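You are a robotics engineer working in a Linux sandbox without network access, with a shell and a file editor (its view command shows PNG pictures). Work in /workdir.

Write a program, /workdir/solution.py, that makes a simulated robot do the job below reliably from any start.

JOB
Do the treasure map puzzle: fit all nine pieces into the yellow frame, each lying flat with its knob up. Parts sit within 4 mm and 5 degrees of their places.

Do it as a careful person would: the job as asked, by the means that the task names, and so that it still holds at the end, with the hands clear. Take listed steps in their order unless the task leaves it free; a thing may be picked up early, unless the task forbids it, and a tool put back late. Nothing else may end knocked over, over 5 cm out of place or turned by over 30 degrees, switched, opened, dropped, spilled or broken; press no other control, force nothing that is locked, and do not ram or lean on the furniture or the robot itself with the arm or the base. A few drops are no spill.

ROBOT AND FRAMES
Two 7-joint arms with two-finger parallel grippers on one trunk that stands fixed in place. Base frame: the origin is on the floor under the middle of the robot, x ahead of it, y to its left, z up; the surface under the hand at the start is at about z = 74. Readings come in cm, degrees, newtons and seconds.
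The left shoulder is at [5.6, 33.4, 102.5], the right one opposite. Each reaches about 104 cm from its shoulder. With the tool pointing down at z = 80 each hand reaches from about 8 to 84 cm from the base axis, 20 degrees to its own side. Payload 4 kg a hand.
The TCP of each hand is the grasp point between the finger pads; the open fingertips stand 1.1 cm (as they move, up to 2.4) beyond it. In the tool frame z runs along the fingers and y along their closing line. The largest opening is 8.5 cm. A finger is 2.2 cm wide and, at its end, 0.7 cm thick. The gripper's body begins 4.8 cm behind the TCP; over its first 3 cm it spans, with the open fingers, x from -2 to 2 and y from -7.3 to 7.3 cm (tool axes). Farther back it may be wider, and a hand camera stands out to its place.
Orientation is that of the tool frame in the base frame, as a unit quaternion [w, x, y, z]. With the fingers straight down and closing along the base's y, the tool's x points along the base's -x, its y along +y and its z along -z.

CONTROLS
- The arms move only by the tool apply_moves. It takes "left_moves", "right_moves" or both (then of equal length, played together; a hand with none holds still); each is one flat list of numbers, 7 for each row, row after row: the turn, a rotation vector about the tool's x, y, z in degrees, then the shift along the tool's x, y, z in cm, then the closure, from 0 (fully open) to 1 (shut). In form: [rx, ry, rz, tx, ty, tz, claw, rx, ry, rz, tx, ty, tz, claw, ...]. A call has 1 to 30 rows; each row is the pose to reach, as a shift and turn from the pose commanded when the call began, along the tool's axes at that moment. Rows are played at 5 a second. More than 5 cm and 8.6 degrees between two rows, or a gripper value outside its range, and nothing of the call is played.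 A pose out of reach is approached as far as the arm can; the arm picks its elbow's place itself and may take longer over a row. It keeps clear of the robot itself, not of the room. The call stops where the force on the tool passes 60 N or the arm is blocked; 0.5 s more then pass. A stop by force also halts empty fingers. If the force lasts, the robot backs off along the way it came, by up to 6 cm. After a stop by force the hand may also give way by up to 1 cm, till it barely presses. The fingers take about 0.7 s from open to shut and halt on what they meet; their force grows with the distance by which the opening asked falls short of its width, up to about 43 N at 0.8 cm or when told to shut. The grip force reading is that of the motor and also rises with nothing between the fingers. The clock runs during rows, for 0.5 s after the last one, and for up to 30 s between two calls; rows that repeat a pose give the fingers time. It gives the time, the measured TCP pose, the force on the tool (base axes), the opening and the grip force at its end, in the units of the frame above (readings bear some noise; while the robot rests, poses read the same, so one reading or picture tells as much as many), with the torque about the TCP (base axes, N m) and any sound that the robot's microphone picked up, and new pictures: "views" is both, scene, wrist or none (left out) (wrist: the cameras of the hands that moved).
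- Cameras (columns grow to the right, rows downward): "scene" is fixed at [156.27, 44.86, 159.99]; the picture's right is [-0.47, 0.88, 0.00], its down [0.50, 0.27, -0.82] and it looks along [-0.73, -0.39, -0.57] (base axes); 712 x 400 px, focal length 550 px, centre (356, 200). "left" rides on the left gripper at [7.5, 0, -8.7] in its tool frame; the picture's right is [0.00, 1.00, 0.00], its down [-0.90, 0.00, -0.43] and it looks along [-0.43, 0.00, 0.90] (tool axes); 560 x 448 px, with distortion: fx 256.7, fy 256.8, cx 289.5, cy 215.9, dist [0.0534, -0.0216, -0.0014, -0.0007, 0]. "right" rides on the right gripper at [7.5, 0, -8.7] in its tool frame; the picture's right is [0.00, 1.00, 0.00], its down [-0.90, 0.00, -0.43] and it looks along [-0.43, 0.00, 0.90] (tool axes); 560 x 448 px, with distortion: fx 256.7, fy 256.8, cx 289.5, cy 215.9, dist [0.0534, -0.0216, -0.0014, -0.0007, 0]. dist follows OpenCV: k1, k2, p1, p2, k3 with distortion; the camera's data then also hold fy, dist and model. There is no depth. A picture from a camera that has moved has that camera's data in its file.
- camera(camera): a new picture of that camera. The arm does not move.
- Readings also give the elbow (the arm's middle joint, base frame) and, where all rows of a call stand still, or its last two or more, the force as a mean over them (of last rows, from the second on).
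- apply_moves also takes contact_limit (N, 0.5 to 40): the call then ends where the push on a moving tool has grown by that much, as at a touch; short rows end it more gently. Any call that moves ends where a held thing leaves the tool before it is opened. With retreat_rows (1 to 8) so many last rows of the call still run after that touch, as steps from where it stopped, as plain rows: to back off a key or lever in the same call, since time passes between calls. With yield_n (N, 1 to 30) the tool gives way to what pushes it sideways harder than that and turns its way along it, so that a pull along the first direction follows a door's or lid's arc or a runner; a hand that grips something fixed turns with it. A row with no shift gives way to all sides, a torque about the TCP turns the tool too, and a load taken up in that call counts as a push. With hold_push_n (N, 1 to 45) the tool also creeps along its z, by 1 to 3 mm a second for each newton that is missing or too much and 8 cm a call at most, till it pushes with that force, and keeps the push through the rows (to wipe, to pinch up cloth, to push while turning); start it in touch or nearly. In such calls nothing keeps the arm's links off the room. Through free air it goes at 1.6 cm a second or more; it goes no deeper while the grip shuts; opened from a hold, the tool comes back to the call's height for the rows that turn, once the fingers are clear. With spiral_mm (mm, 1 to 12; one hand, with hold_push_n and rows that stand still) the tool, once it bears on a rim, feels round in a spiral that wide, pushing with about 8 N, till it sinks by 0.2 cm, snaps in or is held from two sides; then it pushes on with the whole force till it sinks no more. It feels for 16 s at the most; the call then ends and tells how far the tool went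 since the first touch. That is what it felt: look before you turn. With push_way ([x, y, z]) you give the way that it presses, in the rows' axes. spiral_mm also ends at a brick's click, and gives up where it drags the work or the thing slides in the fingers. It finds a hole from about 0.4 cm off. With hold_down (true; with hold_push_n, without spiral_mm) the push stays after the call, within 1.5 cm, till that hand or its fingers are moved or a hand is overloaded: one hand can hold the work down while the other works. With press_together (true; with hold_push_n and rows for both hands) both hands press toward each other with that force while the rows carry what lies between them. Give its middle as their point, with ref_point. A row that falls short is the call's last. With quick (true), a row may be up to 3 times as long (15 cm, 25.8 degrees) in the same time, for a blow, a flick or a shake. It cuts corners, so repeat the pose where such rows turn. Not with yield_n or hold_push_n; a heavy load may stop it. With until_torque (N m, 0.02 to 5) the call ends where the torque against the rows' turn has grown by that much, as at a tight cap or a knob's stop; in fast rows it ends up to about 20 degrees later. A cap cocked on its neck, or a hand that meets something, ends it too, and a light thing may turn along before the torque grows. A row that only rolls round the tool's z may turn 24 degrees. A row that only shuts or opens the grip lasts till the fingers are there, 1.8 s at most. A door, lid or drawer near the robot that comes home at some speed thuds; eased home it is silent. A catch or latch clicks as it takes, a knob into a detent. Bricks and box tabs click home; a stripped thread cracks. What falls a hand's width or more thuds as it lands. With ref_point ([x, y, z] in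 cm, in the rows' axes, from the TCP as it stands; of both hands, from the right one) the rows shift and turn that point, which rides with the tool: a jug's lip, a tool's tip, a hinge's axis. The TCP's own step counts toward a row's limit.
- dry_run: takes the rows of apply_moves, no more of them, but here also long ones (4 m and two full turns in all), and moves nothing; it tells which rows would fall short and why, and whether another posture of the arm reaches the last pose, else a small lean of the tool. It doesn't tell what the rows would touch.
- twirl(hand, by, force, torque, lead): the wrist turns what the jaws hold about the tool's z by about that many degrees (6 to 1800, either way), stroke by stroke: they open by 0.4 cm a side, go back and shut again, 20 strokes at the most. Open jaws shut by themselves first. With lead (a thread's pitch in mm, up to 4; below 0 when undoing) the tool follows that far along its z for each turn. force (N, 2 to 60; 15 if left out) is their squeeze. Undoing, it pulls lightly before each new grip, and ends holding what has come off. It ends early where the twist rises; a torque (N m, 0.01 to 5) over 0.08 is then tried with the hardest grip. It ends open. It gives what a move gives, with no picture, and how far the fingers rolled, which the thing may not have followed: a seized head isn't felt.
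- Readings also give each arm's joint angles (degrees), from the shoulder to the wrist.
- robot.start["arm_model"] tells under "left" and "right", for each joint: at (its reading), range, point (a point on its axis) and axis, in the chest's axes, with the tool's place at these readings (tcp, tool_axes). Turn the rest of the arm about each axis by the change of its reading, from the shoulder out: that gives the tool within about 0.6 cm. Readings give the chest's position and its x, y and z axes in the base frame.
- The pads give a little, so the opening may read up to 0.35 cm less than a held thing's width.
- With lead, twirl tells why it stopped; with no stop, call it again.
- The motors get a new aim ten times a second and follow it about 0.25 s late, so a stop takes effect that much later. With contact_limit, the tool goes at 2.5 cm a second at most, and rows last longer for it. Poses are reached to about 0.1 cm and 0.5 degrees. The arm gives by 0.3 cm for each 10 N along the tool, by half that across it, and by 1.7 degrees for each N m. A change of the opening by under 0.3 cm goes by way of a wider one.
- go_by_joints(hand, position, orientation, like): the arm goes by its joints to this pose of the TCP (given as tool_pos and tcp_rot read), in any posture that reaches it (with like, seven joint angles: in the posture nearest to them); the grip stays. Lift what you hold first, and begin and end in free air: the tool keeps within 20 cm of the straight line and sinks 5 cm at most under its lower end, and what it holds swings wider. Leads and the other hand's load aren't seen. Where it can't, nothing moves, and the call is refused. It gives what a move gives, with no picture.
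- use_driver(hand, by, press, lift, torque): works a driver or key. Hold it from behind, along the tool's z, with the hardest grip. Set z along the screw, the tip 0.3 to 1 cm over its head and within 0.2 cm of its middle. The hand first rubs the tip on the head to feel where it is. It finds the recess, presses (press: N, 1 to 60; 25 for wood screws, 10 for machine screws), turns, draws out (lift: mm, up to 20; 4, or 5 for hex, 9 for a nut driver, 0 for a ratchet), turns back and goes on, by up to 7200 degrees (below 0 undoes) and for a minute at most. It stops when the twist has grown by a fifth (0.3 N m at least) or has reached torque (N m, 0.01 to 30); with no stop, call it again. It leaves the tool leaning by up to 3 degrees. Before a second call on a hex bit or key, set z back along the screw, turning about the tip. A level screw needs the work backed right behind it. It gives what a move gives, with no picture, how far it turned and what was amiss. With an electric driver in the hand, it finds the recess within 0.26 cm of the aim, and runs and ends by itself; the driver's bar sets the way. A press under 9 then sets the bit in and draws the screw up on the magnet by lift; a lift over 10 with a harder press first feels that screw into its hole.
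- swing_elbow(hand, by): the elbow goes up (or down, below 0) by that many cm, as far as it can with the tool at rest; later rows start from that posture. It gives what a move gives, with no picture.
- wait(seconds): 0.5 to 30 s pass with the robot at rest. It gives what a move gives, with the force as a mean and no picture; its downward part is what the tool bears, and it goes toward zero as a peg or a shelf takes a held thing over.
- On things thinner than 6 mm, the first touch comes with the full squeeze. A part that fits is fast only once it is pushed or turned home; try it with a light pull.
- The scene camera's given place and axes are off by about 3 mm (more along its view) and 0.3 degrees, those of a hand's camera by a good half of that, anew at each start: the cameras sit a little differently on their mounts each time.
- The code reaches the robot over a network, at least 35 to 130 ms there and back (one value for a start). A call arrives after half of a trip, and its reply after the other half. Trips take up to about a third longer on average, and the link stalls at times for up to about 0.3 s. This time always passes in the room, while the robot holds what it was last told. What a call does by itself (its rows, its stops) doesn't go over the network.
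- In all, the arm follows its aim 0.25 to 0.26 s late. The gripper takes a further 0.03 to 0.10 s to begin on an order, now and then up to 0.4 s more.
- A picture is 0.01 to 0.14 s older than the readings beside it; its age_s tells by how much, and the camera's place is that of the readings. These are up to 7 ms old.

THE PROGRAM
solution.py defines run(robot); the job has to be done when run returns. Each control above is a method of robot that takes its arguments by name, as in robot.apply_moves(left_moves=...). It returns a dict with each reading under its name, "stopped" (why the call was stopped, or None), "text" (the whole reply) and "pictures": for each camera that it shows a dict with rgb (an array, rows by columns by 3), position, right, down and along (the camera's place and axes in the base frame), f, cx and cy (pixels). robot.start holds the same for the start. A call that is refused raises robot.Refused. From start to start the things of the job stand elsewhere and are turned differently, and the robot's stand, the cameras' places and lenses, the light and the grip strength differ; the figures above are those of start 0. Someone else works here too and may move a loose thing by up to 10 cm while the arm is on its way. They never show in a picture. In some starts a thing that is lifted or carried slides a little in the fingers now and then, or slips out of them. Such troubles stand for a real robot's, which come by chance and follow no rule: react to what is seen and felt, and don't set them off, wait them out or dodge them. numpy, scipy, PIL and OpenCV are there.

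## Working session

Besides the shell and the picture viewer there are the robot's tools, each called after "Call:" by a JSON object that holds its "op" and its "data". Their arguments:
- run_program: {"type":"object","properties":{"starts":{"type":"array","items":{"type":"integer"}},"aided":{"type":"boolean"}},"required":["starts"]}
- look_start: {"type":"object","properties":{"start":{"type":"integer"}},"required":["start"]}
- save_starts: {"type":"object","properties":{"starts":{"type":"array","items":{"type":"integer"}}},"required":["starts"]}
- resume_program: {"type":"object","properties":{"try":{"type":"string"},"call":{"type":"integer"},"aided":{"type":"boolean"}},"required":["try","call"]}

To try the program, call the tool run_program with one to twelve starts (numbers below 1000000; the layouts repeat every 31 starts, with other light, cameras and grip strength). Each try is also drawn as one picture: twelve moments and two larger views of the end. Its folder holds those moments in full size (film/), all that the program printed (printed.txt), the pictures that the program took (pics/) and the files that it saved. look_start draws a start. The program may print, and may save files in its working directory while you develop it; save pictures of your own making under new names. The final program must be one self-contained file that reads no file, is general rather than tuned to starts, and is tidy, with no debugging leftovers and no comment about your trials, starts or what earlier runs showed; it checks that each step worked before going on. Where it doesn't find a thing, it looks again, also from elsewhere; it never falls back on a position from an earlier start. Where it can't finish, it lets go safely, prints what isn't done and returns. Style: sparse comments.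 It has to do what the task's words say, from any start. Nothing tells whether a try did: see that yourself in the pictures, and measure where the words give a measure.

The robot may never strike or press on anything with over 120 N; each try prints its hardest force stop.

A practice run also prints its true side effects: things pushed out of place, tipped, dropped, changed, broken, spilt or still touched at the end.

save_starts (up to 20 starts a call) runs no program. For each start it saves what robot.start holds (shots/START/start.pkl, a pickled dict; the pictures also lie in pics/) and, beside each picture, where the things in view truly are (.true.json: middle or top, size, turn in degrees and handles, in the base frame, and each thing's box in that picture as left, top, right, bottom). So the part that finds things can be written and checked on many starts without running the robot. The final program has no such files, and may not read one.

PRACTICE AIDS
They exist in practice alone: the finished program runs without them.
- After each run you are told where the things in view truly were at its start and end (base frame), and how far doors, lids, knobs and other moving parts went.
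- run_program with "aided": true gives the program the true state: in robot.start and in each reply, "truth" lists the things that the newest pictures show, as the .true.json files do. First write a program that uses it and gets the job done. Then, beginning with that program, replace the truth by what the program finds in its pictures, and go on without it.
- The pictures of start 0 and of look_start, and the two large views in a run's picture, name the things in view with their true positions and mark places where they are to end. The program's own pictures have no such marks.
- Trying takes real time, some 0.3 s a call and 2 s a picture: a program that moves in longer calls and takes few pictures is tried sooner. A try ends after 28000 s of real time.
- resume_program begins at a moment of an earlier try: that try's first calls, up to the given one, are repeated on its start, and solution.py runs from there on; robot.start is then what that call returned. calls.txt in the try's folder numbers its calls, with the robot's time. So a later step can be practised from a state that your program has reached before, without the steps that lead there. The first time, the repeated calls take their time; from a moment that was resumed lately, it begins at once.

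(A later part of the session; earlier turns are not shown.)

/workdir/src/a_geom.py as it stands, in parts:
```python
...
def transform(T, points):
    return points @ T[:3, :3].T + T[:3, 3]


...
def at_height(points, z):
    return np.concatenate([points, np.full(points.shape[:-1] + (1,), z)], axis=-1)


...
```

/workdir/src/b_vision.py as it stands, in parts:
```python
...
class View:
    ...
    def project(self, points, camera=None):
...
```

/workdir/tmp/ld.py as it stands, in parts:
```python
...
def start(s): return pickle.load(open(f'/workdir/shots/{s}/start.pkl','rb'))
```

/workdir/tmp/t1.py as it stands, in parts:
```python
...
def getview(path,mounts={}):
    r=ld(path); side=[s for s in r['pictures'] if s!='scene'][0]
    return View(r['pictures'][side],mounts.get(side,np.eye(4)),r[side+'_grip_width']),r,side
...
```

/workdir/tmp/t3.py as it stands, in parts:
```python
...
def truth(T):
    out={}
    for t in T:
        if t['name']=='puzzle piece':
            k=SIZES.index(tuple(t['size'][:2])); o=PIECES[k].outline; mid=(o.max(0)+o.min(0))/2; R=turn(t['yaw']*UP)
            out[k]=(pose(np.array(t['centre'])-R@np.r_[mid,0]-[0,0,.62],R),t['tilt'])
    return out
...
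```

```bash
cd /workdir && cat tmp/vis.py; ls runs/006_start14 | head -80; cat runs/006_start14/printed.txt | head -60; python3 -c "
import pickle
r=pickle.load(open('runs/006_start14/p0_3seat.pkl','rb'))
for k,v in r.items():
    if k not in('pictures','truth'): print(k,':',v)
for k,v in r['pictures'].items(): print(k,{a:b for a,b in v.items() if a!='rgb'})
print(r['truth'])
"
```

```text
import numpy as np, cv2, pickle
def project(c,P):
    d=np.asarray(P,float)-c['position']
    z=d@c['along']; x=d@c['right']/z; y=d@c['down']/z
    if 'dist' in c:
        k1,k2,p1,p2,k3=c['dist']; r=x*x+y*y; g=1+r*(k1+r*(k2+r*k3))
        x,y=x*g+2*p1*x*y+p2*(r+2*x*x),y*g+p1*(r+2*y*y)+2*p2*x*y
    return np.stack([c['f']*x+c['cx'],c.get('fy',c['f'])*y+c['cy']],-1)
def rect(c,cen,yaw,z,w,h,res):
    u,v=np.meshgrid((np.arange(int(w/res))+.5)*res-w/2,h/2-(np.arange(int(h/res))+.5)*res)
    a=np.radians(yaw)
    P=np.stack([cen[0]+u*np.cos(a)-v*np.sin(a),cen[1]+u*np.sin(a)+v*np.cos(a),0*u+z],-1)
    m=project(c,P).astype(np.float32)
    return cv2.remap(c['rgb'],m[...,0],m[...,1],cv2.INTER_CUBIC)
def ld(p): return pickle.load(open(p,'rb'))
def wr(p,im): cv2.imwrite(p,im[...,::-1] if im.ndim==3 else im)
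cal_left0.pkl
cal_left1.pkl
cal_left2.pkl
cal_right0.pkl
cal_right1.pkl
cal_right2.pkl
calls.txt
end.pkl
film
film.png
p0_0pre.pkl
p0_1lift.pkl
p0_2hover.pkl
p0_3seat.pkl
p0_4after.pkl
p1_0pre.pkl
p1_1lift.pkl
p1_2hover.pkl
p1_3seat.pkl
p1_4after.pkl
p2_0pre.pkl
p2_1lift.pkl
p2_2hover.pkl
p2_3seat.pkl
p2_4after.pkl
p3_0pre.pkl
p3_1lift.pkl
p3_2hover.pkl
p3_3seat.pkl
p3_4after.pkl
p4_0pre.pkl
p4_1lift.pkl
p4_2hover.pkl
p4_3seat.pkl
p4_4after.pkl
p5_0pre.pkl
p5_1lift.pkl
p5_2hover.pkl
p5_3seat.pkl
p5_4after.pkl
p6_0pre.pkl
p6_1lift.pkl
p6_2hover.pkl
p6_3seat.pkl
p6_4after.pkl
p7_0pre.pkl
p7_1lift.pkl
p7_2hover.pkl
p7_3seat.pkl
p7_4after.pkl
p8_0pre.pkl
p8_1lift.pkl
p8_2hover.pkl
p8_3seat.pkl
p8_4after.pkl
pics
printed.txt
solution.py
cal right [ 49.7 -13.5  86. ] yaw -180 tilt 25 st 38.1 err [-0.09  0.03 -0.08] [-0.07 -0.18  0.34] [44.8, 26.8, 16.6, 120.4, 24.0, 13.1, -53.3] [-1.7, -0.5, -0.5] 8.53 10.9
cal right [ 51.7 -13.5  86. ] yaw -120 tilt 10 st 47.6 err [ 0.09 -0.09  0.15] [-0.04  0.19 -0.17] [-4.1, 37.8, -35.4, 99.5, 22.5, 42.1, 20.1] [-0.4, 1.0, 0.5] 8.53 13.5
cal right [ 51.7 -13.5  86. ] yaw -220 tilt 20 st 47.6 err [0.03 0.05 0.05] [ 0.08 -0.26  0.  ] [44.8, 34.3, 14.7, 101.3, 17.1, 40.2, -85.6] [-0.1, 0.5, -0.4] 8.53 17.2
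piece 0 4 [ 51.18 -51.52] [ 54.51 -13.43] (np.float64(1.138099336770018), 0, -180, -181.0)
pre right [ 51.18 -51.52  82.05] yaw -180 tilt 0 st 49.9 err [-0.12 -0.16 -0.13] [ 0.11  0.23 -0.34] [-32.6, 40.6, -15.7, 95.2, 14.0, 46.4, 10.5] [-0.1, 0.1, -0.2] 3.89 20.6
down right [ 51.18 -51.52  78.05] yaw -180 tilt 0 st 49.3 err [ 0.04  0.15 -0.01] [-0.34 -0.11  0.23] [-31.0, 44.2, -14.0, 97.1, 15.5, 40.5, 9.1] [-0.5, -0.2, 0.0] 3.89 21.9
down fix right [ 51.18 -51.52  78.05] yaw -180 tilt 0 st 49.3 err [ 0.05 -0.03  0.06] [0.11 0.23 0.23] [-31.5, 44.4, -14.3, 96.4, 15.2, 41.2, 9.7] [-0.4, 0.3, 0.3] 3.89 22.7
down fix right [ 51.18 -51.52  78.05] yaw -180 tilt 0 st 49.3 err [ 0.06 -0.03  0.09] [ 0.34 -0.34 -0.34] [-31.9, 44.3, -14.5, 96.8, 14.9, 40.7, 9.7] [-0.3, 0.4, 0.4] 3.89 23.5
down fix right [ 51.18 -51.52  78.05] yaw -180 tilt 0 st 49.3 err [-0.09 -0.   -0.03] [0.11 0.23 0.23] [-31.5, 44.4, -14.3, 96.8, 15.3, 40.9, 9.7] [0.1, 0.3, -0.1] 3.89 24.3
grip right [ 51.18 -51.52  78.05] yaw -180 tilt 0 st 49.3 err [0.04 0.04 0.01] [-0.34 -0.11  0.23] [-31.1, 44.2, -14.0, 97.0, 15.5, 40.5, 9.3] [0.7, -0.5, -0.2] 1.22 25.5
23.0
lift right [ 51.18 -51.52  81.55] yaw -180 tilt 0 st 49.8 err [0.06 0.06 0.06] [ 0.11  0.11 -0.34] [-32.0, 40.9, -15.2, 95.3, 13.8, 45.8, 10.3] [0.0, -0.7, 0.3] 1.22 26.7
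over right [ 54.51 -13.43  81.55] yaw -181.0 tilt 0 st 53.3 err [-0.14 -0.15 -0.08] [-0.46  0.   -0.03] [14.8, 43.8, -12.0, 88.2, 11.6, 49.3, -32.1] [0.6, -0.2, -0.3] 1.22 29.9
hover right [ 54.51 -13.43  78.95] yaw -181.0 tilt 0 st 52.8 err [-0.    0.01 -0.07] [ 0.34 -0.12 -0.03] [14.6, 46.3, -11.8, 89.2, 11.6, 45.5, -32.0] [0.1, 0.4, -0.6] 1.22 30.9
hover fix right [ 54.51 -13.43  78.95] yaw -181.0 tilt 0 st 52.8 err [ 0.05  0.03 -0.02] [ 0.12  0.23 -0.03] [14.7, 46.5, -11.8, 88.6, 11.6, 46.3, -32.0] [0.2, -0.5, -0.5] 1.22 32.0
hover fix right [ 54.51 -13.43  78.95] yaw -181.0 tilt 0 st 52.8 err [-0.05  0.09  0.  ] [-0.46  0.   -0.03] [15.3, 46.3, -11.4, 88.8, 11.9, 46.2, -32.6] [0.2, 0.1, 0.2] 1.22 32.8
hover fix right [ 54.51 -13.43  78.95] yaw -181.0 tilt 0 st 52.8 err [-0.03  0.    0.07] [ 0.46 -0.35  0.08] [14.5, 45.9, -11.9, 89.6, 11.6, 45.1, -31.9] [0.2, 0.3, 0.1] 1.22 33.6
seat right [ 54.51 -13.43  78.05] yaw -181.0 tilt 0 st 52.7 err [ 0.11 -0.01 -0.14] [-0.23 -0.11  0.08] [15.3, 47.3, -11.2, 89.0, 12.0, 44.8, -32.5] [0.3, -0.8, 1.5] 1.22 35.1
[{'name': 'puzzle piece', 'centre': [54.5, -13.4, 75.9], 'size': [7.9, 4.7, 2.5], 'yaw': -90.0, 'tilt': 0, 'foot_top_z': [74.7, 77.2]}] [ 54.43 -13.41]
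open right [ 54.51 -13.43  78.05] yaw -181.0 tilt 0 st 52.7 err [ 0.06 -0.06 -0.27] [0.23 0.23 0.08] [14.7, 47.5, -11.5, 89.2, 11.8, 44.7, -31.9] [-0.3, 0.4, 0.7] 3.28 36.3
[{'name': 'puzzle piece', 'centre': [54.5, -13.4, 75.9], 'size': [7.9, 4.7, 2.5], 'yaw': -89.0, 'tilt': 0, 'foot_top_z': [74.7, 77.2]}]
piece 1 0 [ 52.47 -43.62] [49.94 -7.42] (np.float64(9.788777992076355), 10, -125, -214.0)
pre right [ 52.31 -43.86  82.2 ] yaw -125 tilt 10 st 47.0 err [-0.2  -0.01 -0.21] [ 0.03 -0.07 -0.23] [-43.9, 43.1, -37.9, 101.7, 24.0, 40.6, 51.7] [0.3, 0.0, 0.0] 3.89 40.6
down right [ 52.31 -43.86  78.2 ] yaw -125 tilt 10 st 46.3 err [0.05 0.08 0.2 ] [-0.05 -0.01  0.29] [-41.8, 46.8, -35.0, 102.5, 26.3, 36.1, 50.8] [0.2, 0.5, 0.0] 3.89 41.8
down fix right [ 52.31 -43.86  78.2 ] yaw -125 tilt 10 st 46.3 err [-0.01  0.03 -0.02] [-0.08 -0.11 -0.29] [-41.7, 46.8, -34.6, 102.8, 26.4, 35.5, 50.3] [-0.2, 0.6, 0.3] 3.89 42.6
grip right [ 52.31 -43.86  78.2 ] yaw -125 tilt 10 st 46.3 err [ 0.02  0.03 -0.  ] [0.31 0.06 0.16] [-41.9, 47.1, -35.0, 102.4, 26.3, 36.1, 50.9] [-0.2, -0.6, 0.5] 1.19 43.8
22.5
lift right [ 52.31 -43.86  81.7 ] yaw -125 tilt 10 st 46.8 err [ 0.07 -0.16  0.11] [0.31 0.06 0.16] [-43.8, 43.7, -37.7, 100.9, 23.8, 41.0, 52.5] [-0.1, 0.0, 0.0] 1.19 45.0
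over right [49.7  -7.26 81.7 ] yaw -214.0 tilt 10 st 49.6 err [-0.01  0.16 -0.46] [-0.43 -0.07 -0.13] [43.0, 40.4, 10.3, 96.6, 4.8, 40.2, -73.1] [-1.0, -0.3, -0.8] 1.19 48.2
hover right [49.7  -7.26 79.1 ] yaw -214.0 tilt 10 st 49.2 err [ 0.08 -0.01 -0.03] [ 0.21  0.1  -0.06] [42.1, 42.4, 9.7, 97.6, 4.3, 36.9, -72.5] [0.0, 0.2, -0.5] 1.19 49.2
hover fix right [49.7  -7.26 79.1 ] yaw -214.0 tilt 10 st 49.2 err [ 0.01 -0.02  0.11] [-0.26 -0.24 -0.  ] [42.7, 42.4, 10.2, 97.7, 4.6, 37.0, -73.0] [0.9, -0.5, 0.1] 1.19 50.1
hover fix right [49.7  -7.26 79.1 ] yaw -214.0 tilt 10 st 49.2 err [-0.    0.01 -0.05] [ 0.21  0.1  -0.06] [42.2, 42.4, 9.7, 97.7, 4.3, 36.8, -72.5] [0.8, -0.2, -0.9] 1.19 50.9
hover fix right [49.7  -7.26 79.1 ] yaw -214.0 tilt 10 st 49.2 err [0.01 0.01 0.07] [ 0.21  0.1  -0.06] [42.2, 42.3, 9.7, 97.7, 4.3, 36.9, -72.5] [0.8, 0.4, 0.3] 1.19 51.7
seat right [49.7  -7.26 78.2 ] yaw -214.0 tilt 10 st 49.0 err [ 0.01 -0.04 -0.01] [-0.37  0.15 -0.14] [42.6, 43.5, 10.1, 97.6, 4.4, 36.2, -73.0] [1.7, 0.8, 0.9] 1.19 53.1
[{'name': 'puzzle piece', 'centre': [50.0, -7.9, 76.1], 'size': [7.1, 4.8, 2.5], 'yaw': -89.0, 'tilt': 0, 'foot_top_z': [74.8, 77.3]}] [49.97 -7.85]
open right [49.7  -7.26 78.2 ] yaw -214.0 tilt 10 st 49.0 err [-0.05 -0.1  -0.1 ] [-0.05 -0.3   0.16] [42.7, 43.3, 10.2, 98.5, 4.6, 34.9, -73.0] [-0.7, 0.4, 0.4] 3.26 54.3
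[{'name': 'puzzle piece', 'centre': [49.9, -8.0, 75.9], 'size': [7.1, 4.8, 2.5], 'yaw': -90.0, 'tilt': 0, 'foot_top_z': [74.7, 77.2]}]
piece 2 3 [ 51.97 -35.55] [54.62 -7.16] (np.float64(0.029562931193378758), 20, -180, -156.0)
pre right [ 51.36 -35.55  82.28] yaw -180 tilt 20 st 36.0 err [-0.05 -0.04 -0.03] [0.09 0.19 0.13] [-11.6, 29.7, -9.5, 123.2, 22.5, 8.3, -17.4] [0.1, 0.3, 0.1] 3.88 58.4
down right [ 51.36 -35.55  78.28] yaw -180 tilt 20 st 35.2 err [0.14 0.03 0.02] [-0.36 -0.04  0.05] [-5.6, 35.2, -2.0, 124.7, 23.2, 0.1, -18.9] [0.3, 0.2, -0.8] 3.88 59.6
down fix right [ 51.36 -35.55  78.28] yaw -180 tilt 20 st 35.2 err [ 0.02 -0.02 -0.03] [ 0.31 -0.17 -0.41] [-6.6, 35.2, -2.7, 125.1, 23.1, -0.4, -18.9] [-0.2, 0.2, -0.2] 3.88 60.4
down fix right [ 51.36 -35.55  78.28] yaw -180 tilt 20 st 35.2 err [-0.02 -0.01  0.08] [0.09 0.3  0.13] [-6.9, 35.1, -3.2, 124.7, 23.3, 0.6, -18.7] [-0.3, 0.3, -0.1] 3.88 61.2
down fix right [ 51.36 -35.55  78.28] yaw -180 tilt 20 st 35.2 err [-0.05  0.02 -0.04] [-0.36 -0.04  0.05] [-5.4, 35.1, -1.8, 125.1, 23.2, -0.2, -18.9] [-0.5, 0.0, 0.2] 3.88 62.0
grip right [ 51.36 -35.55  78.28] yaw -180 tilt 20 st 35.2 err [ 0.    0.02 -0.  ] [ 0.34 -0.15  0.06] [-6.9, 35.2, -3.1, 125.1, 23.4, -0.4, -18.7] [0.0, 0.6, 0.1] 1.18 63.3
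23.5
lift right [ 51.36 -35.55  81.78] yaw -180 tilt 20 st 35.9 err [ 0.03 -0.02  0.1 ] [-0.13 -0.15  0.09] [-10.1, 30.0, -7.7, 123.7, 22.6, 6.9, -17.9] [0.0, -0.5, -0.3] 1.18 64.5
over right [54.06 -7.41 81.78] yaw -156.0 tilt 20 st 44.7 err [ 0.03 -0.06 -0.16] [-0.04  0.22 -0.09] [22.5, 37.6, -9.2, 106.4, 24.2, 17.9, -26.7] [-0.1, 0.4, -0.6] 1.18 67.1
hover right [54.06 -7.41 79.18] yaw -156.0 tilt 20 st 44.3 err [0.01 0.11 0.06] [-0.06 -0.27 -0.11] [25.0, 40.1, -6.0, 107.4, 25.0, 13.7, -28.4] [0.0, 1.0, -0.1] 1.18 68.3
hover fix right [54.06 -7.41 79.18] yaw -156.0 tilt 20 st 44.3 err [ 0.01 -0.05 -0.01] [-0.08 -0.15 -0.1 ] [24.7, 40.2, -6.1, 107.5, 25.1, 13.6, -28.2] [-0.8, 0.2, 0.0] 1.18 69.1
hover fix right [54.06 -7.41 79.18] yaw -156.0 tilt 20 st 44.3 err [-0.01  0.08  0.04] [ 0.11  0.6  -0.04] [23.7, 40.4, -7.4, 106.8, 24.7, 14.7, -27.6] [-0.6, 0.2, -0.2] 1.18 69.9
hover fix right [54.06 -7.41 79.18] yaw -156.0 tilt 20 st 44.3 err [ 0.06 -0.1  -0.03] [-0.04 -0.17  0.38] [24.2, 40.3, -6.6, 107.5, 25.2, 13.5, -27.7] [0.5, 0.6, 1.0] 1.18 70.8
seat right [54.06 -7.41 78.28] yaw -156.0 tilt 20 st 44.2 err [-0.04 -0.07 -0.11] [-0.04 -0.26 -0.22] [25.6, 41.3, -4.8, 107.9, 25.2, 11.9, -28.8] [0.6, -2.6, 1.2] 1.18 72.2
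[{'name': 'puzzle piece', 'centre': [54.7, -7.4, 76.0], 'size': [6.3, 6.6, 2.5], 'yaw': -88.0, 'tilt': 0, 'foot_top_z': [74.7, 77.2]}] [54.62 -7.33]
open right [54.06 -7.41 78.28] yaw -156.0 tilt 20 st 44.2 err [-0.06  0.06 -0.16] [0.3  0.16 0.09] [24.9, 41.5, -5.7, 107.7, 25.2, 12.0, -28.2] [-0.1, -0.2, 0.1] 3.27 73.4
[{'name': 'puzzle piece', 'centre': [54.6, -7.4, 75.9], 'size': [6.3, 6.6, 2.5], 'yaw': -88.0, 'tilt': 0, 'foot_top_z': [74.7, 77.2]}]
piece 3 6 [ 61.5  -33.12] [59.33 -7.43] (np.float64(5.9858600674299325), 0, -130, -208.0)
pre right [ 61.5  -33.12  82.05] yaw -130 tilt 0 st 56.5 err [-0.12  0.01  0.1 ] [ 0.16  0.2  -0.1 ] [-16.3, 49.9, -29.9, 79.8, 26.8, 57.5, 30.7] [0.4, -1.6, 0.2] 3.91 77.3
down right [ 61.5  -33.12  78.05] yaw -130 tilt 0 st 55.9 err [-0.02  0.02 -0.02] [ 0.01  0.26 -0.1 ] [-15.4, 53.3, -28.1, 81.2, 28.3, 52.7, 29.5] [-0.5, -0.4, -0.2] 3.91 78.5
grip right [ 61.5  -33.12  78.05] yaw -130 tilt 0 st 55.9 err [ 0.   -0.03  0.01] [-0.42 -0.19 -0.1 ] [-15.1, 53.1, -27.8, 81.6, 28.6, 52.3, 29.1] [-0.1, -0.1, -0.2] 1.21 79.7
22.7
stopped : None
text : time: 35.1
left_tool_pos: [44.96, 39.97, 100.15]
left_tcp_rot: [0.0, 0.0, 1.0, 0.0]
left_contact_force: [0.6, -0.5, 0.4]
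left_ft_torque: [0.02, 0.0, -0.01]
left_grip_width: 8.5
left_grasp_force: 0.0
left_joint angles: [-42.8, 19.9, -43.9, 97.0, 14.6, 69.0, 175.4]
left_elbow: [15.49, 42.62, 142.18]
right_tool_pos: [54.62, -13.44, 77.91]
right_tcp_rot: [0.002, 1.0, -0.008, 0.001]
right_contact_force: [0.3, -0.8, 1.5]
right_ft_torque: [0.02, 0.03, -0.03]
right_grip_width: 1.22
right_grasp_force: 22.9
right_joint angles: [15.3, 47.3, -11.2, 89.0, 12.0, 44.8, -32.5]
right_elbow: [35.76, -25.56, 131.08]
right joints allow a turn about the tool's z of: [200.0, -250.0]
chest position: [0.01, 0.02, 102.48]
chest axes: [[1.0, 0.0, 0.0], [0.0, 1.0, 0.0], [0.0, 0.0, 1.0]]
time : 35.1
left_tool_pos : [44.96, 39.97, 100.15]
left_tcp_rot : [0.0, 0.0, 1.0, 0.0]
left_contact_force : [0.6, -0.5, 0.4]
left_ft_torque : [0.02, 0.0, -0.01]
left_grip_width : 8.5
left_grasp_force : 0.0
left_joint angles : [-42.8, 19.9, -43.9, 97.0, 14.6, 69.0, 175.4]
left_elbow : [15.49, 42.62, 142.18]
right_tool_pos : [54.62, -13.44, 77.91]
right_tcp_rot : [0.002, 1.0, -0.008, 0.001]
right_contact_force : [0.3, -0.8, 1.5]
right_ft_torque : [0.02, 0.03, -0.03]
right_grip_width : 1.22
right_grasp_force : 22.9
right_joint angles : [15.3, 47.3, -11.2, 89.0, 12.0, 44.8, -32.5]
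right_elbow : [35.76, -25.56, 131.08]
right joints allow a turn about the tool's z of : [200.0, -250.0]
chest position : [0.01, 0.02, 102.48]
chest axes : [[1.0, 0.0, 0.0], [0.0, 1.0, 0.0], [0.0, 0.0, 1.0]]
right {'position': array([ 62.16, -13.49,  86.76]), 'right': array([-0.0162, -0.9999,  0.0038]), 'down': array([-0.903 ,  0.0163,  0.4293]), 'along': array([-0.4293,  0.0034, -0.9032]), 'f': 256.7, 'cx': 289.5, 'cy': 215.9, 'fy': 256.8, 'dist': array([ 0.0534, -0.0216, -0.0014, -0.0007,  0.    ]), 'model': 'radial', 'age_s': 0.03}
[{'name': 'puzzle frame', 'centre': [54.7, -13.5, 74.7], 'size': [21.8, 17.2, 1.4], 'yaw': -89.0, 'tilt': 0, 'foot_top_z': [74.0, 75.4]}, {'name': 'puzzle piece', 'centre': [52.9, -43.6, 76.0], 'size': [7.1, 4.8, 2.5], 'yaw': 0.0, 'tilt': 0, 'foot_top_z': [74.8, 77.3]}, {'name': 'puzzle piece', 'centre': [63.3, 7.0, 76.0], 'size': [6.4, 5.6, 2.5], 'yaw': -127.0, 'tilt': 0, 'foot_top_z': [74.8, 77.3]}, {'name': 'puzzle piece', 'centre': [53.0, 7.3, 76.0], 'size': [7.4, 4.5, 2.5], 'yaw': 88.0, 'tilt': 0, 'foot_top_z': [74.8, 77.3]}, {'name': 'puzzle piece', 'centre': [51.9, -35.7, 76.0], 'size': [6.3, 6.6, 2.5], 'yaw': -113.0, 'tilt': 0, 'foot_top_z': [74.8, 77.3]}, {'name': 'puzzle piece', 'centre': [54.5, -13.4, 75.9], 'size': [7.9, 4.7, 2.5], 'yaw': -90.0, 'tilt': 0, 'foot_top_z': [74.7, 77.2]}, {'name': 'puzzle piece', 'centre': [63.2, 17.0, 76.0], 'size': [6.5, 6.7, 2.5], 'yaw': 48.0, 'tilt': 0, 'foot_top_z': [74.8, 77.3]}, {'name': 'puzzle piece', 'centre': [61.8, -33.3, 76.0], 'size': [7.3, 4.9, 2.5], 'yaw': -11.0, 'tilt': 0, 'foot_top_z': [74.8, 77.3]}, {'name': 'puzzle piece', 'centre': [64.0, 27.5, 76.0], 'size': [5.9, 6.0, 2.5], 'yaw': 129.0, 'tilt': 0, 'foot_top_z': [74.8, 77.3]}, {'name': 'puzzle piece', 'centre': [53.9, 17.7, 76.0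], 'size': [7.5, 5.0, 2.5], 'yaw': -152.0, 'tilt': 0, 'foot_top_z': [74.8, 77.3]}, {'name': 'tumbler', 'centre': [78.0, 0.0, 78.6], 'size': [8.0, 7.8, 9.2], 'yaw': -90.0, 'tilt': 0, 'foot_top_z': [74.0, 83.2]}, {'name': 'spare puzzle tray', 'centre': [57.4, -41.6, 74.7], 'size': [31.0, 21.0, 1.4], 'yaw': -90.0, 'tilt': 0, 'foot_top_z': [74.0, 75.4]}, {'name': 'clear game tray', 'centre': [84.0, -23.5, 75.3], 'size': [18.6, 26.2, 2.6], 'yaw': -85.0, 'tilt': 0, 'foot_top_z': [74.0, 76.6]}, {'name': 'puzzle tray', 'centre': [58.4, 17.2, 74.7], 'size': [31.0, 21.0, 1.4], 'yaw': -92.0, 'tilt': 0, 'foot_top_z': [74.0, 75.4]}, {'name': 'sponge', 'centre': [77.0, 25.0, 75.6], 'corners': [[80.9, 21.2, 74.3], [79.0, 30.0, 74.3], [73.1, 28.8, 74.3], [75.0, 20.0, 76.9]], 'top_z': 77.2}]
```

View /workdir/tmp/a.png

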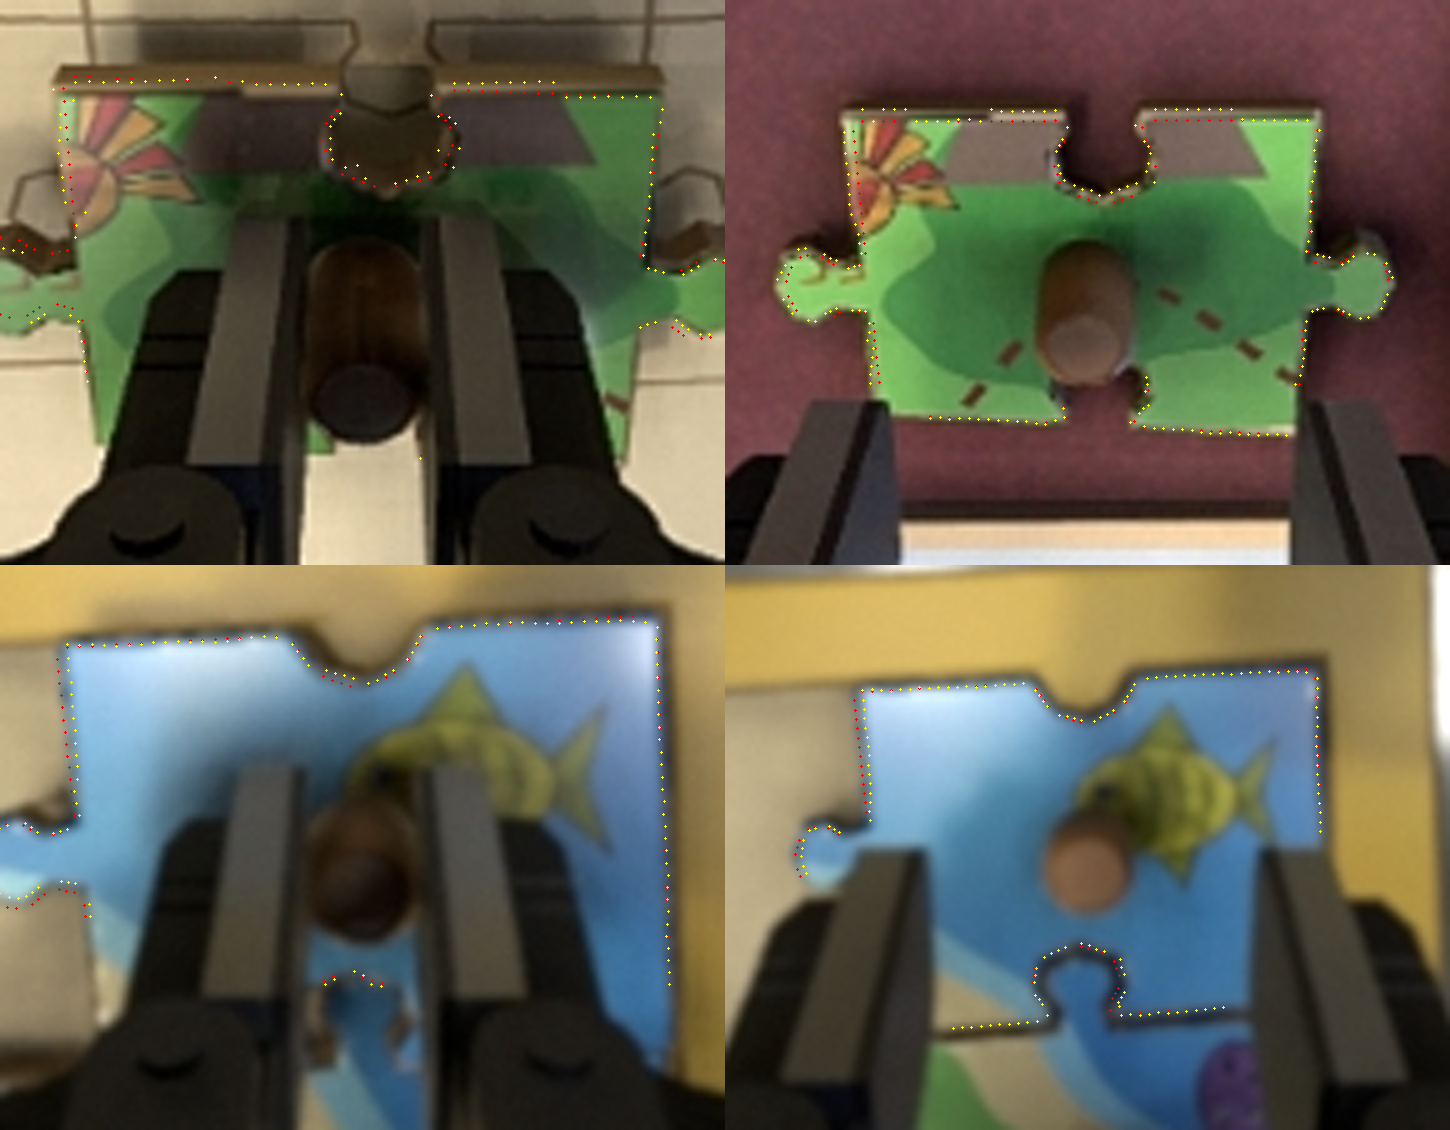

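View /workdir/start0/pics/000_scene.png

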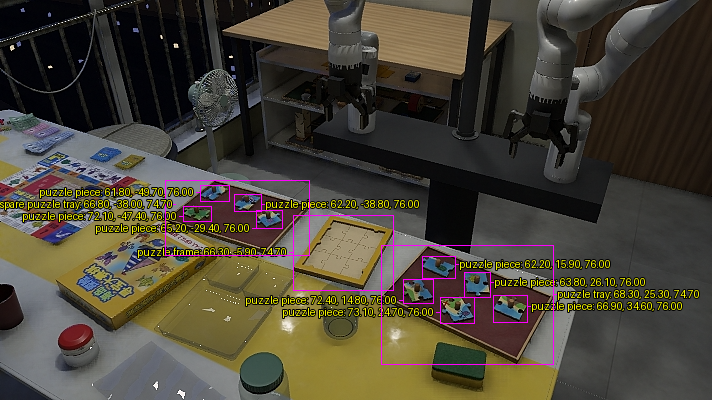

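```bash
cd /workdir && cat > tmp/t5.py <<'EOF'
from t3 import *
order=[4,0,3,6,1,2,5,8,7]
out=[]
for st in ('0pre','4after'):
  for n,k in enumerate(order):
    v,r,side=getview(f'runs/006_start14/p{n}_{st}.pkl',M); G=truth(r['truth'])[k][0]
    a=v.fit(PIECES[k],G,np.array([.2,.2,.05,.5,.5,2])); T=a.pose
    S=7; half=(20,24)
    c=np.round(v.project(T[:3,3]+UP)).astype(int); x0,y0=c-half
    im=cv2.getRectSubPix(v.rgb.astype(np.uint8),(2*half[0]+1,2*half[1]+1),(float(c[0]),float(c[1]))).astype(float)
    im=cv2.resize(im*min(2,220/np.percentile(im,98)),None,fx=S,fy=S,interpolation=cv2.INTER_CUBIC).clip(0,255).astype(np.uint8)
    f=lambda p:tuple(np.round((p-(x0,y0)+.5)*S-.5).astype(int))
    an=np.radians(np.arange(0,360,15))
    for z,col in ((0,(255,0,0)),(1.9,(255,255,0))):
        for p in v.project(transform(T,at_height(.6*np.c_[np.cos(an),np.sin(an)],z))): cv2.circle(im,f(p),1,col,-1)
    out.append(im)
wr('tmp/a.png',np.vstack([np.hstack(out[i:i+6]) for i in (0,6,12)]))
s=ld('shots/0/start.pkl')
for j in s['arm_model']['right']['joints'] if 'joints' in s['arm_model']['right'] else s['arm_model']['right']: print(j)
EOF
python3 tmp/t5.py
```

```text
at
range
point
axis
slides
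tcp
tool_axes
```

View /workdir/tmp/a.png

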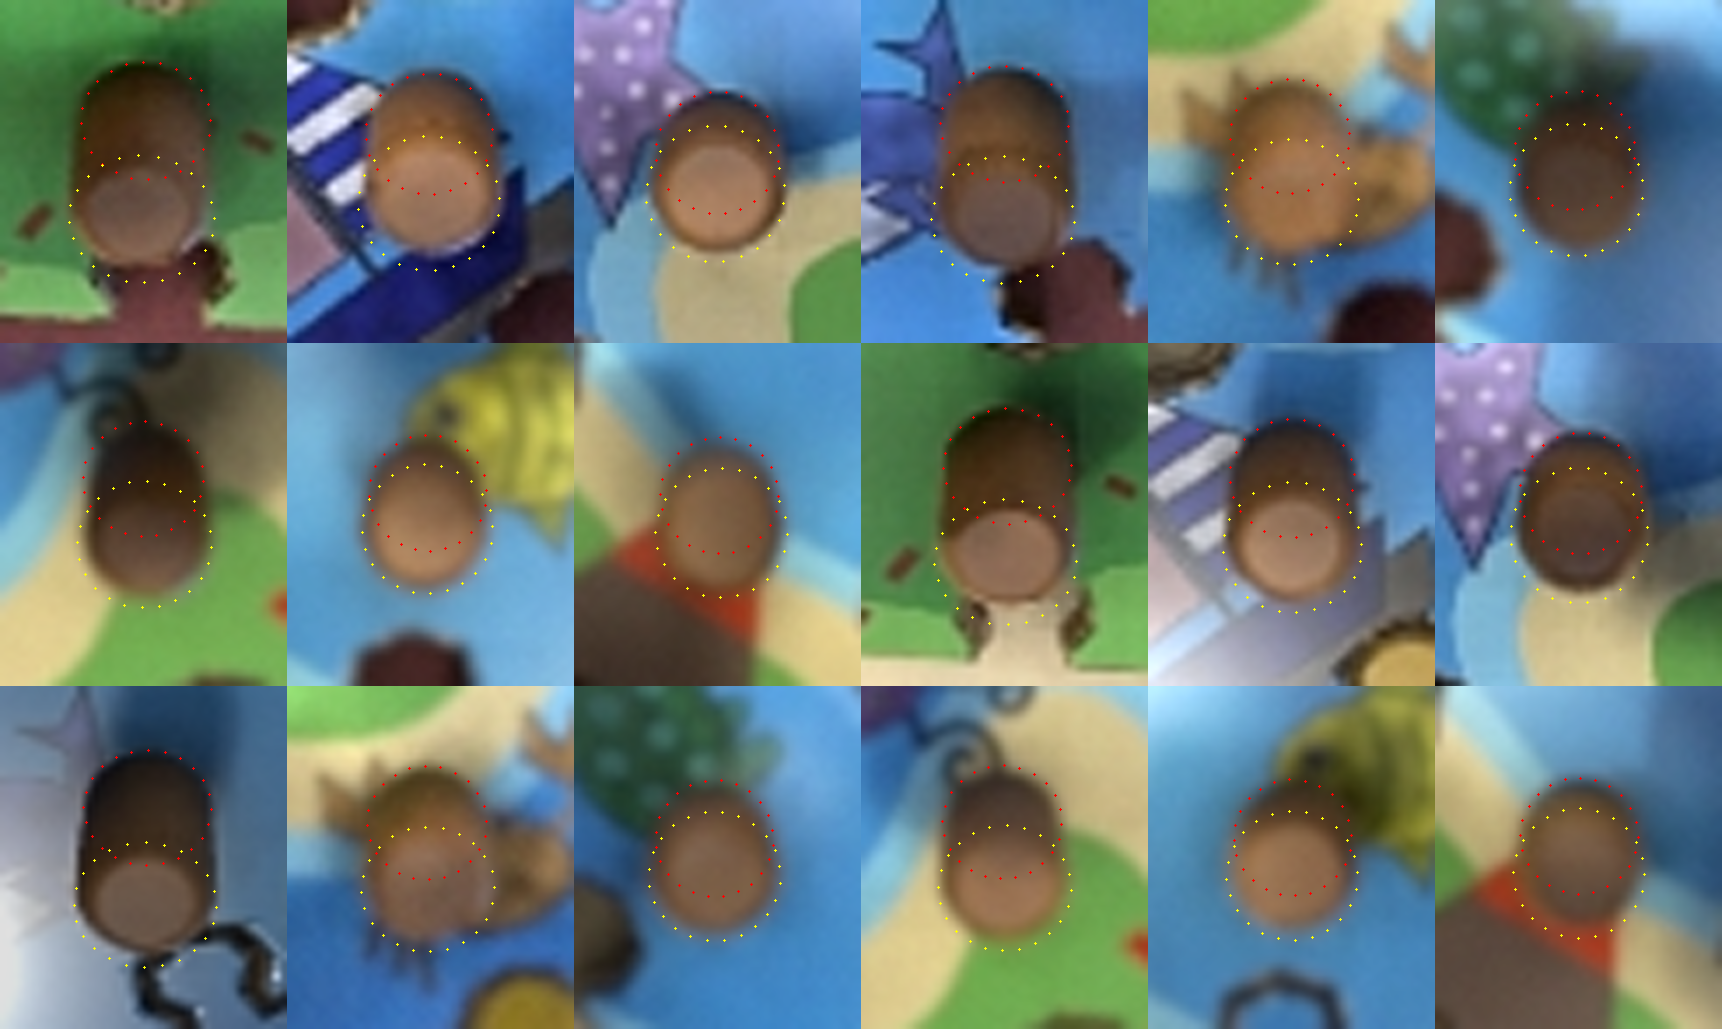

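```bash
cd /workdir && head -12 runs/006_start14/calls.txt | cut -c1-400; echo; cat runs/007_start14/printed.txt | cut -c1-260 | head -60; python3 -c "
import pickle
s=pickle.load(open('shots/0/start.pkl','rb'))
for k in ('left','right'): print(s['arm_model'][k]['range'], s['arm_model'][k]['at'])"
```

```text
1 2.2 s apply_moves
2 3.3 s wait
3 7.9 s apply_moves
4 9.5 s apply_moves
5 10.9 s apply_moves
6 13.5 s apply_moves
7 17.2 s apply_moves
8 20.6 s apply_moves
9 21.9 s apply_moves
10 22.7 s apply_moves
11 23.5 s apply_moves
12 24.3 s apply_moves

gain 1 [[0.04, 0.05, 0.04, 0.04, 0.14], [0.02, 0.03, 0.08, 0.03, 0.04], [0.1, 0.16, 0.03, 0.04, 0.13], [0.06, 0.09, 0.05, 0.07, 0.09], [0.08, 0.04, 0.02, 0.09, 0.03]]
gain 0.6 [[0.03, 0.03, 0.03, 0.03, 0.02], [0.09, 0.07, 0.06, 0.11, 0.1], [0.24, 0.04, 0.06, 0.09, 0.06], [0.07, 0.05, 0.09, 0.04, 0.03], [0.03, 0.08, 0.02, 0.07, 0.11]]
-- spiral 0.2 0 0 [0.23 0.03 0.86] [-0.2, 0.5, 0.4] [([59.0, -13.3, 76.8], -88.0, 1), ([54.6, -13.5, 74.7], -89.0, 0)] t 257.9 
down [ 0.29 -0.1   0.7 ] [-0.6, -0.1, 0.0] [([59.1, -13.4, 76.7], -88.0, 0), ([54.6, -13.5, 74.7], -89.0, 0)] t 259.1 stopped in row 3 (left hand): the force on the tool changed by as much as was asked; the commanded pose now lies on the row's line, as far alo
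sp [ 0.68  0.3  -0.11] [-0.2, -0.4, 0.6] [([59.4, -13.0, 76.0], -89.0, 0), ([55.4, -13.3, 74.7], -89.0, 0)] t 273.4 stopped in row 3 (left hand): it sank and bears again, or is held from two sides; the commanded pose is now the measured one
time: 273.4
left_tool_pos: [59.34, -13.35, 78.09]
left_tcp_rot: [-0.049, 0.949, 0.262, 0.167]
left_contact_force: [-0.2, -0.4, 0.6]
left_mean force: [-0.78, -0.09, 3.55]
left_ft_torque: [0.01, -0.02, 0.01]
left_grip_width: 1.2
left_grasp_force: 23.2
left_joint angles: [55.9, 68.2, 20.7, 43.9, 0.6, 6
open [ 0.68  0.3  -0.11] [0.7, 0.0, -0.6] [([59.4, -13.0, 75.9], -89.0, 0), ([55.4, -13.3, 74.7], -89.0, 0)] t 274.6 
regrip [-0.03 -0.03  0.  ] [1.0, -0.8, 1.1] [([59.3, -13.0, 76.0], -89.0, 0), ([55.4, -13.3, 74.7], -89.0, 0)] t 277.0 
-- spiral 0.25 100 0 [-0.04  0.24  0.88] [0.6, -1.6, -0.6] [([59.3, -12.7, 76.9], -89.0, 0), ([55.4, -13.0, 74.7], -88.0, 0)] t 278.6 
down [ 0.03  0.23 -0.03] [-0.8, -0.1, -0.3] [([59.4, -12.7, 76.0], -89.0, 0), ([55.4, -13.0, 74.7], -88.0, 0)] t 280.3 stopped in row 4 (left hand): the force on the tool changed by as much as was asked; the commanded pose now lies on the row's line, as far al
open [ 0.02  0.23 -0.03] [-0.1, -0.7, -0.6] [([59.4, -12.7, 75.9], -89.0, 0), ([55.4, -13.0, 74.7], -88.0, 0)] t 281.6 
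regrip [-0.02  0.    0.  ] [-1.1, 0.3, 0.8] [([59.4, -12.8, 76.0], -88.0, 0), ([55.4, -13.0, 74.7], -88.0, 0)] t 283.9 
-- spiral 0.3 225 0 [-0.22 -0.28  0.81] [0.2, 0.0, 0.0] [([59.2, -13.1, 76.8], -88.0, 0), ([55.4, -13.0, 74.7], -88.0, 0)] t 285.6 
down [-0.09 -0.24  0.67] [-0.1, 0.2, 1.1] [([59.3, -13.1, 76.6], -88.0, 1), ([55.4, -13.0, 74.7], -88.0, 0)] t 286.7 stopped in row 3 (left hand): the force on the tool changed by as much as was asked; the commanded pose now lies on the row's line, as far alon
sp [ 0.01  0.01 -0.07] [-0.5, -0.2, 0.4] [([59.4, -12.9, 76.0], -88.0, 0), ([55.4, -13.0, 74.7], -88.0, 0)] t 294.5 stopped in row 3 (left hand): it sank and bears again, or is held from two sides; the commanded pose is now the measured one
time: 294.5
left_tool_pos: [58.67, -13.64, 78.13]
left_tcp_rot: [-0.049, 0.945, 0.275, 0.169]
left_contact_force: [-0.5, -0.2, 0.4]
left_mean force: [-0.86, 0.44, 3.35]
left_ft_torque: [0.03, -0.03, -0.02]
left_grip_width: 1.23
left_grasp_force: 22.8
left_joint angles: [56.9, 68.0, 21.2, 44.4, 0.6, 
open [ 0.    0.01 -0.08] [0.7, 0.4, 0.5] [([59.4, -12.8, 75.9], -88.0, 0), ([55.4, -13.0, 74.7], -88.0, 0)] t 295.7 
regrip [ 0.01 -0.08 -0.01] [-0.6, 0.5, 1.1] [([59.4, -13.0, 76.0], -89.0, 0), ([55.4, -13.0, 74.7], -88.0, 0)] t 297.9 
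-- spiral 0.1 45 3 [0.08 0.03 0.95] [0.8, 0.8, 0.0] [([59.5, -12.8, 77.0], -86.0, 1), ([55.4, -13.0, 74.7], -88.0, 0)] t 299.7 
down [0.08 0.07 0.58] [-0.4, -0.1, 0.0] [([59.5, -12.8, 76.6], -87.0, 1), ([55.4, -13.0, 74.7], -88.0, 0)] t 300.9 stopped in row 3 (left hand): the force on the tool changed by as much as was asked; the commanded pose now lies on the row's line, as far along 
sp [ 0.04  0.13 -0.09] [0.2, 0.1, 1.4] [([59.4, -12.7, 76.0], -88.0, 0), ([55.4, -13.0, 74.7], -88.0, 0)] t 304.5 stopped in row 3 (left hand): it sank and bears again, or is held from two sides; the commanded pose is now the measured one
time: 304.5
left_tool_pos: [58.7, -13.52, 78.11]
left_tcp_rot: [-0.052, 0.939, 0.295, 0.169]
left_contact_force: [0.2, 0.1, 1.4]
left_mean force: [-1.06, 0.42, 2.72]
left_ft_torque: [-0.04, -0.05, 0.0]
left_grip_width: 1.22
left_grasp_force: 23.3
left_joint angles: [56.8, 68.7, 21.6, 42.9, 0.2, 67.4
open [ 0.03  0.13 -0.1 ] [0.1, 0.5, 0.0] [([59.4, -12.7, 75.9], -88.0, 0), ([55.4, -13.0, 74.7], -88.0, 0)] t 305.8 
regrip [-0.01 -0.08  0.08] [-2.2, -0.2, -0.2] [([59.5, -12.9, 76.1], -88.0, 0), ([55.4, -13.0, 74.7], -88.0, 0)] t 308.0 
-- circle 0.2 0 0 [0.17 0.09 0.88] [-0.2, 0.1, -0.7] [([59.6, -12.8, 76.9], -88.0, 3), ([55.4, -13.0, 74.7], -88.0, 0)] t 309.6 
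down [0.16 0.12 0.67] [-0.6, -0.2, 0.1] [([59.6, -12.7, 76.7], -88.0, 2), ([55.4, -13.0, 74.7], -88.0, 0)] t 310.8 stopped in row 3 (left hand): the force on the tool changed by as much as was asked; the commanded pose now lies on the row's line, as far along 
ci [ 0.17  0.08 -0.06] [-0.3, 0.5, 1.6] [([59.6, -12.8, 75.9], -88.0, 0), ([55.6, -13.0, 74.7], -88.0, 0)] t 317.4 
open [ 0.16  0.07 -0.18] [-1.1, -0.1, 1.5] [([59.6, -12.8, 75.9], -88.0, 0), ([55.6, -13.0, 74.7], -88.0, 0)] t 318.6 
regrip [0.07 0.04 0.1 ] [-0.3, -0.1, 0.7] [([59.6, -12.8, 76.0], -88.0, 0), ([55.6, -13.0, 74.7], -88.0, 0)] t 321.0 
-- circle 0.25 100 0 [-0.02  0.26  0.87] [0.2, -3.1, 0.8] [([59.5, -12.6, 76.7], -88.0, 0), ([55.6, -12.9, 74.7], -88.0, 0)] t 322.6 
down [0.06 0.31 0.08] [-0.2, -1.3, 0.5] [([59.6, -12.5, 76.0], -88.0, 0), ([55.6, -12.9, 74.7], -88.0, 0)] t 324.3 stopped in row 4 (left hand): the force on the tool changed by as much as was asked; the commanded pose now lies on the row's line, as far along 
open [0.06 0.31 0.08] [-0.1, 0.7, 0.0] [([59.6, -12.5, 75.9], -88.0, 0), ([55.6, -12.9, 74.7], -88.0, 0)] t 325.5 
regrip [-0.05  0.02  0.01] [-0.7, -0.2, 0.4] [([59.6, -12.7, 76.0], -88.0, 0), ([55.6, -12.9, 74.7], -88.0, 0)] t 327.9 
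-- circle 0.3 225 0 [-0.21 -0.27  0.93] [-0.5, -0.2, -0.3] [([59.4, -13.0, 76.9], -88.0, 0), ([55.6, -12.9, 74.7], -88.0, 0)] t 329.7 
down [-0.21 -0.3   0.71] [-0.5, 0.1, -0.1] [([59.5, -13.0, 76.7], -88.0, 0), ([55.6, -12.9, 74.7], -88.0, 0)] t 331.0 stopped in row 3 (left hand): the force on the tool changed by as much as was asked; the commanded pose now lies on the row's line, as far alo
ci [-0.17 -0.21  0.44] [0.6, -0.6, -0.1] [([59.5, -12.9, 76.4], -88.0, 1), ([55.6, -13.0, 74.7], -88.0, 0)] t 337.6 
[[-175.0, 175.0], [-126.0, 126.0], [-175.0, 175.0], [2.0, 145.0], [-175.0, 175.0], [-117.0, 117.0], [-175.0, 175.0]] [-40.74, 35.85, -73.87, 89.82, 34.82, 80.72, 144.03]
[[-175.0, 175.0], [-126.0, 126.0], [-175.0, 175.0], [2.0, 145.0], [-175.0, 175.0], [-117.0, 117.0], [-175.0, 175.0]] [1.56, 33.87, -39.27, 72.48, 20.85, 80.62, 140.81]
```

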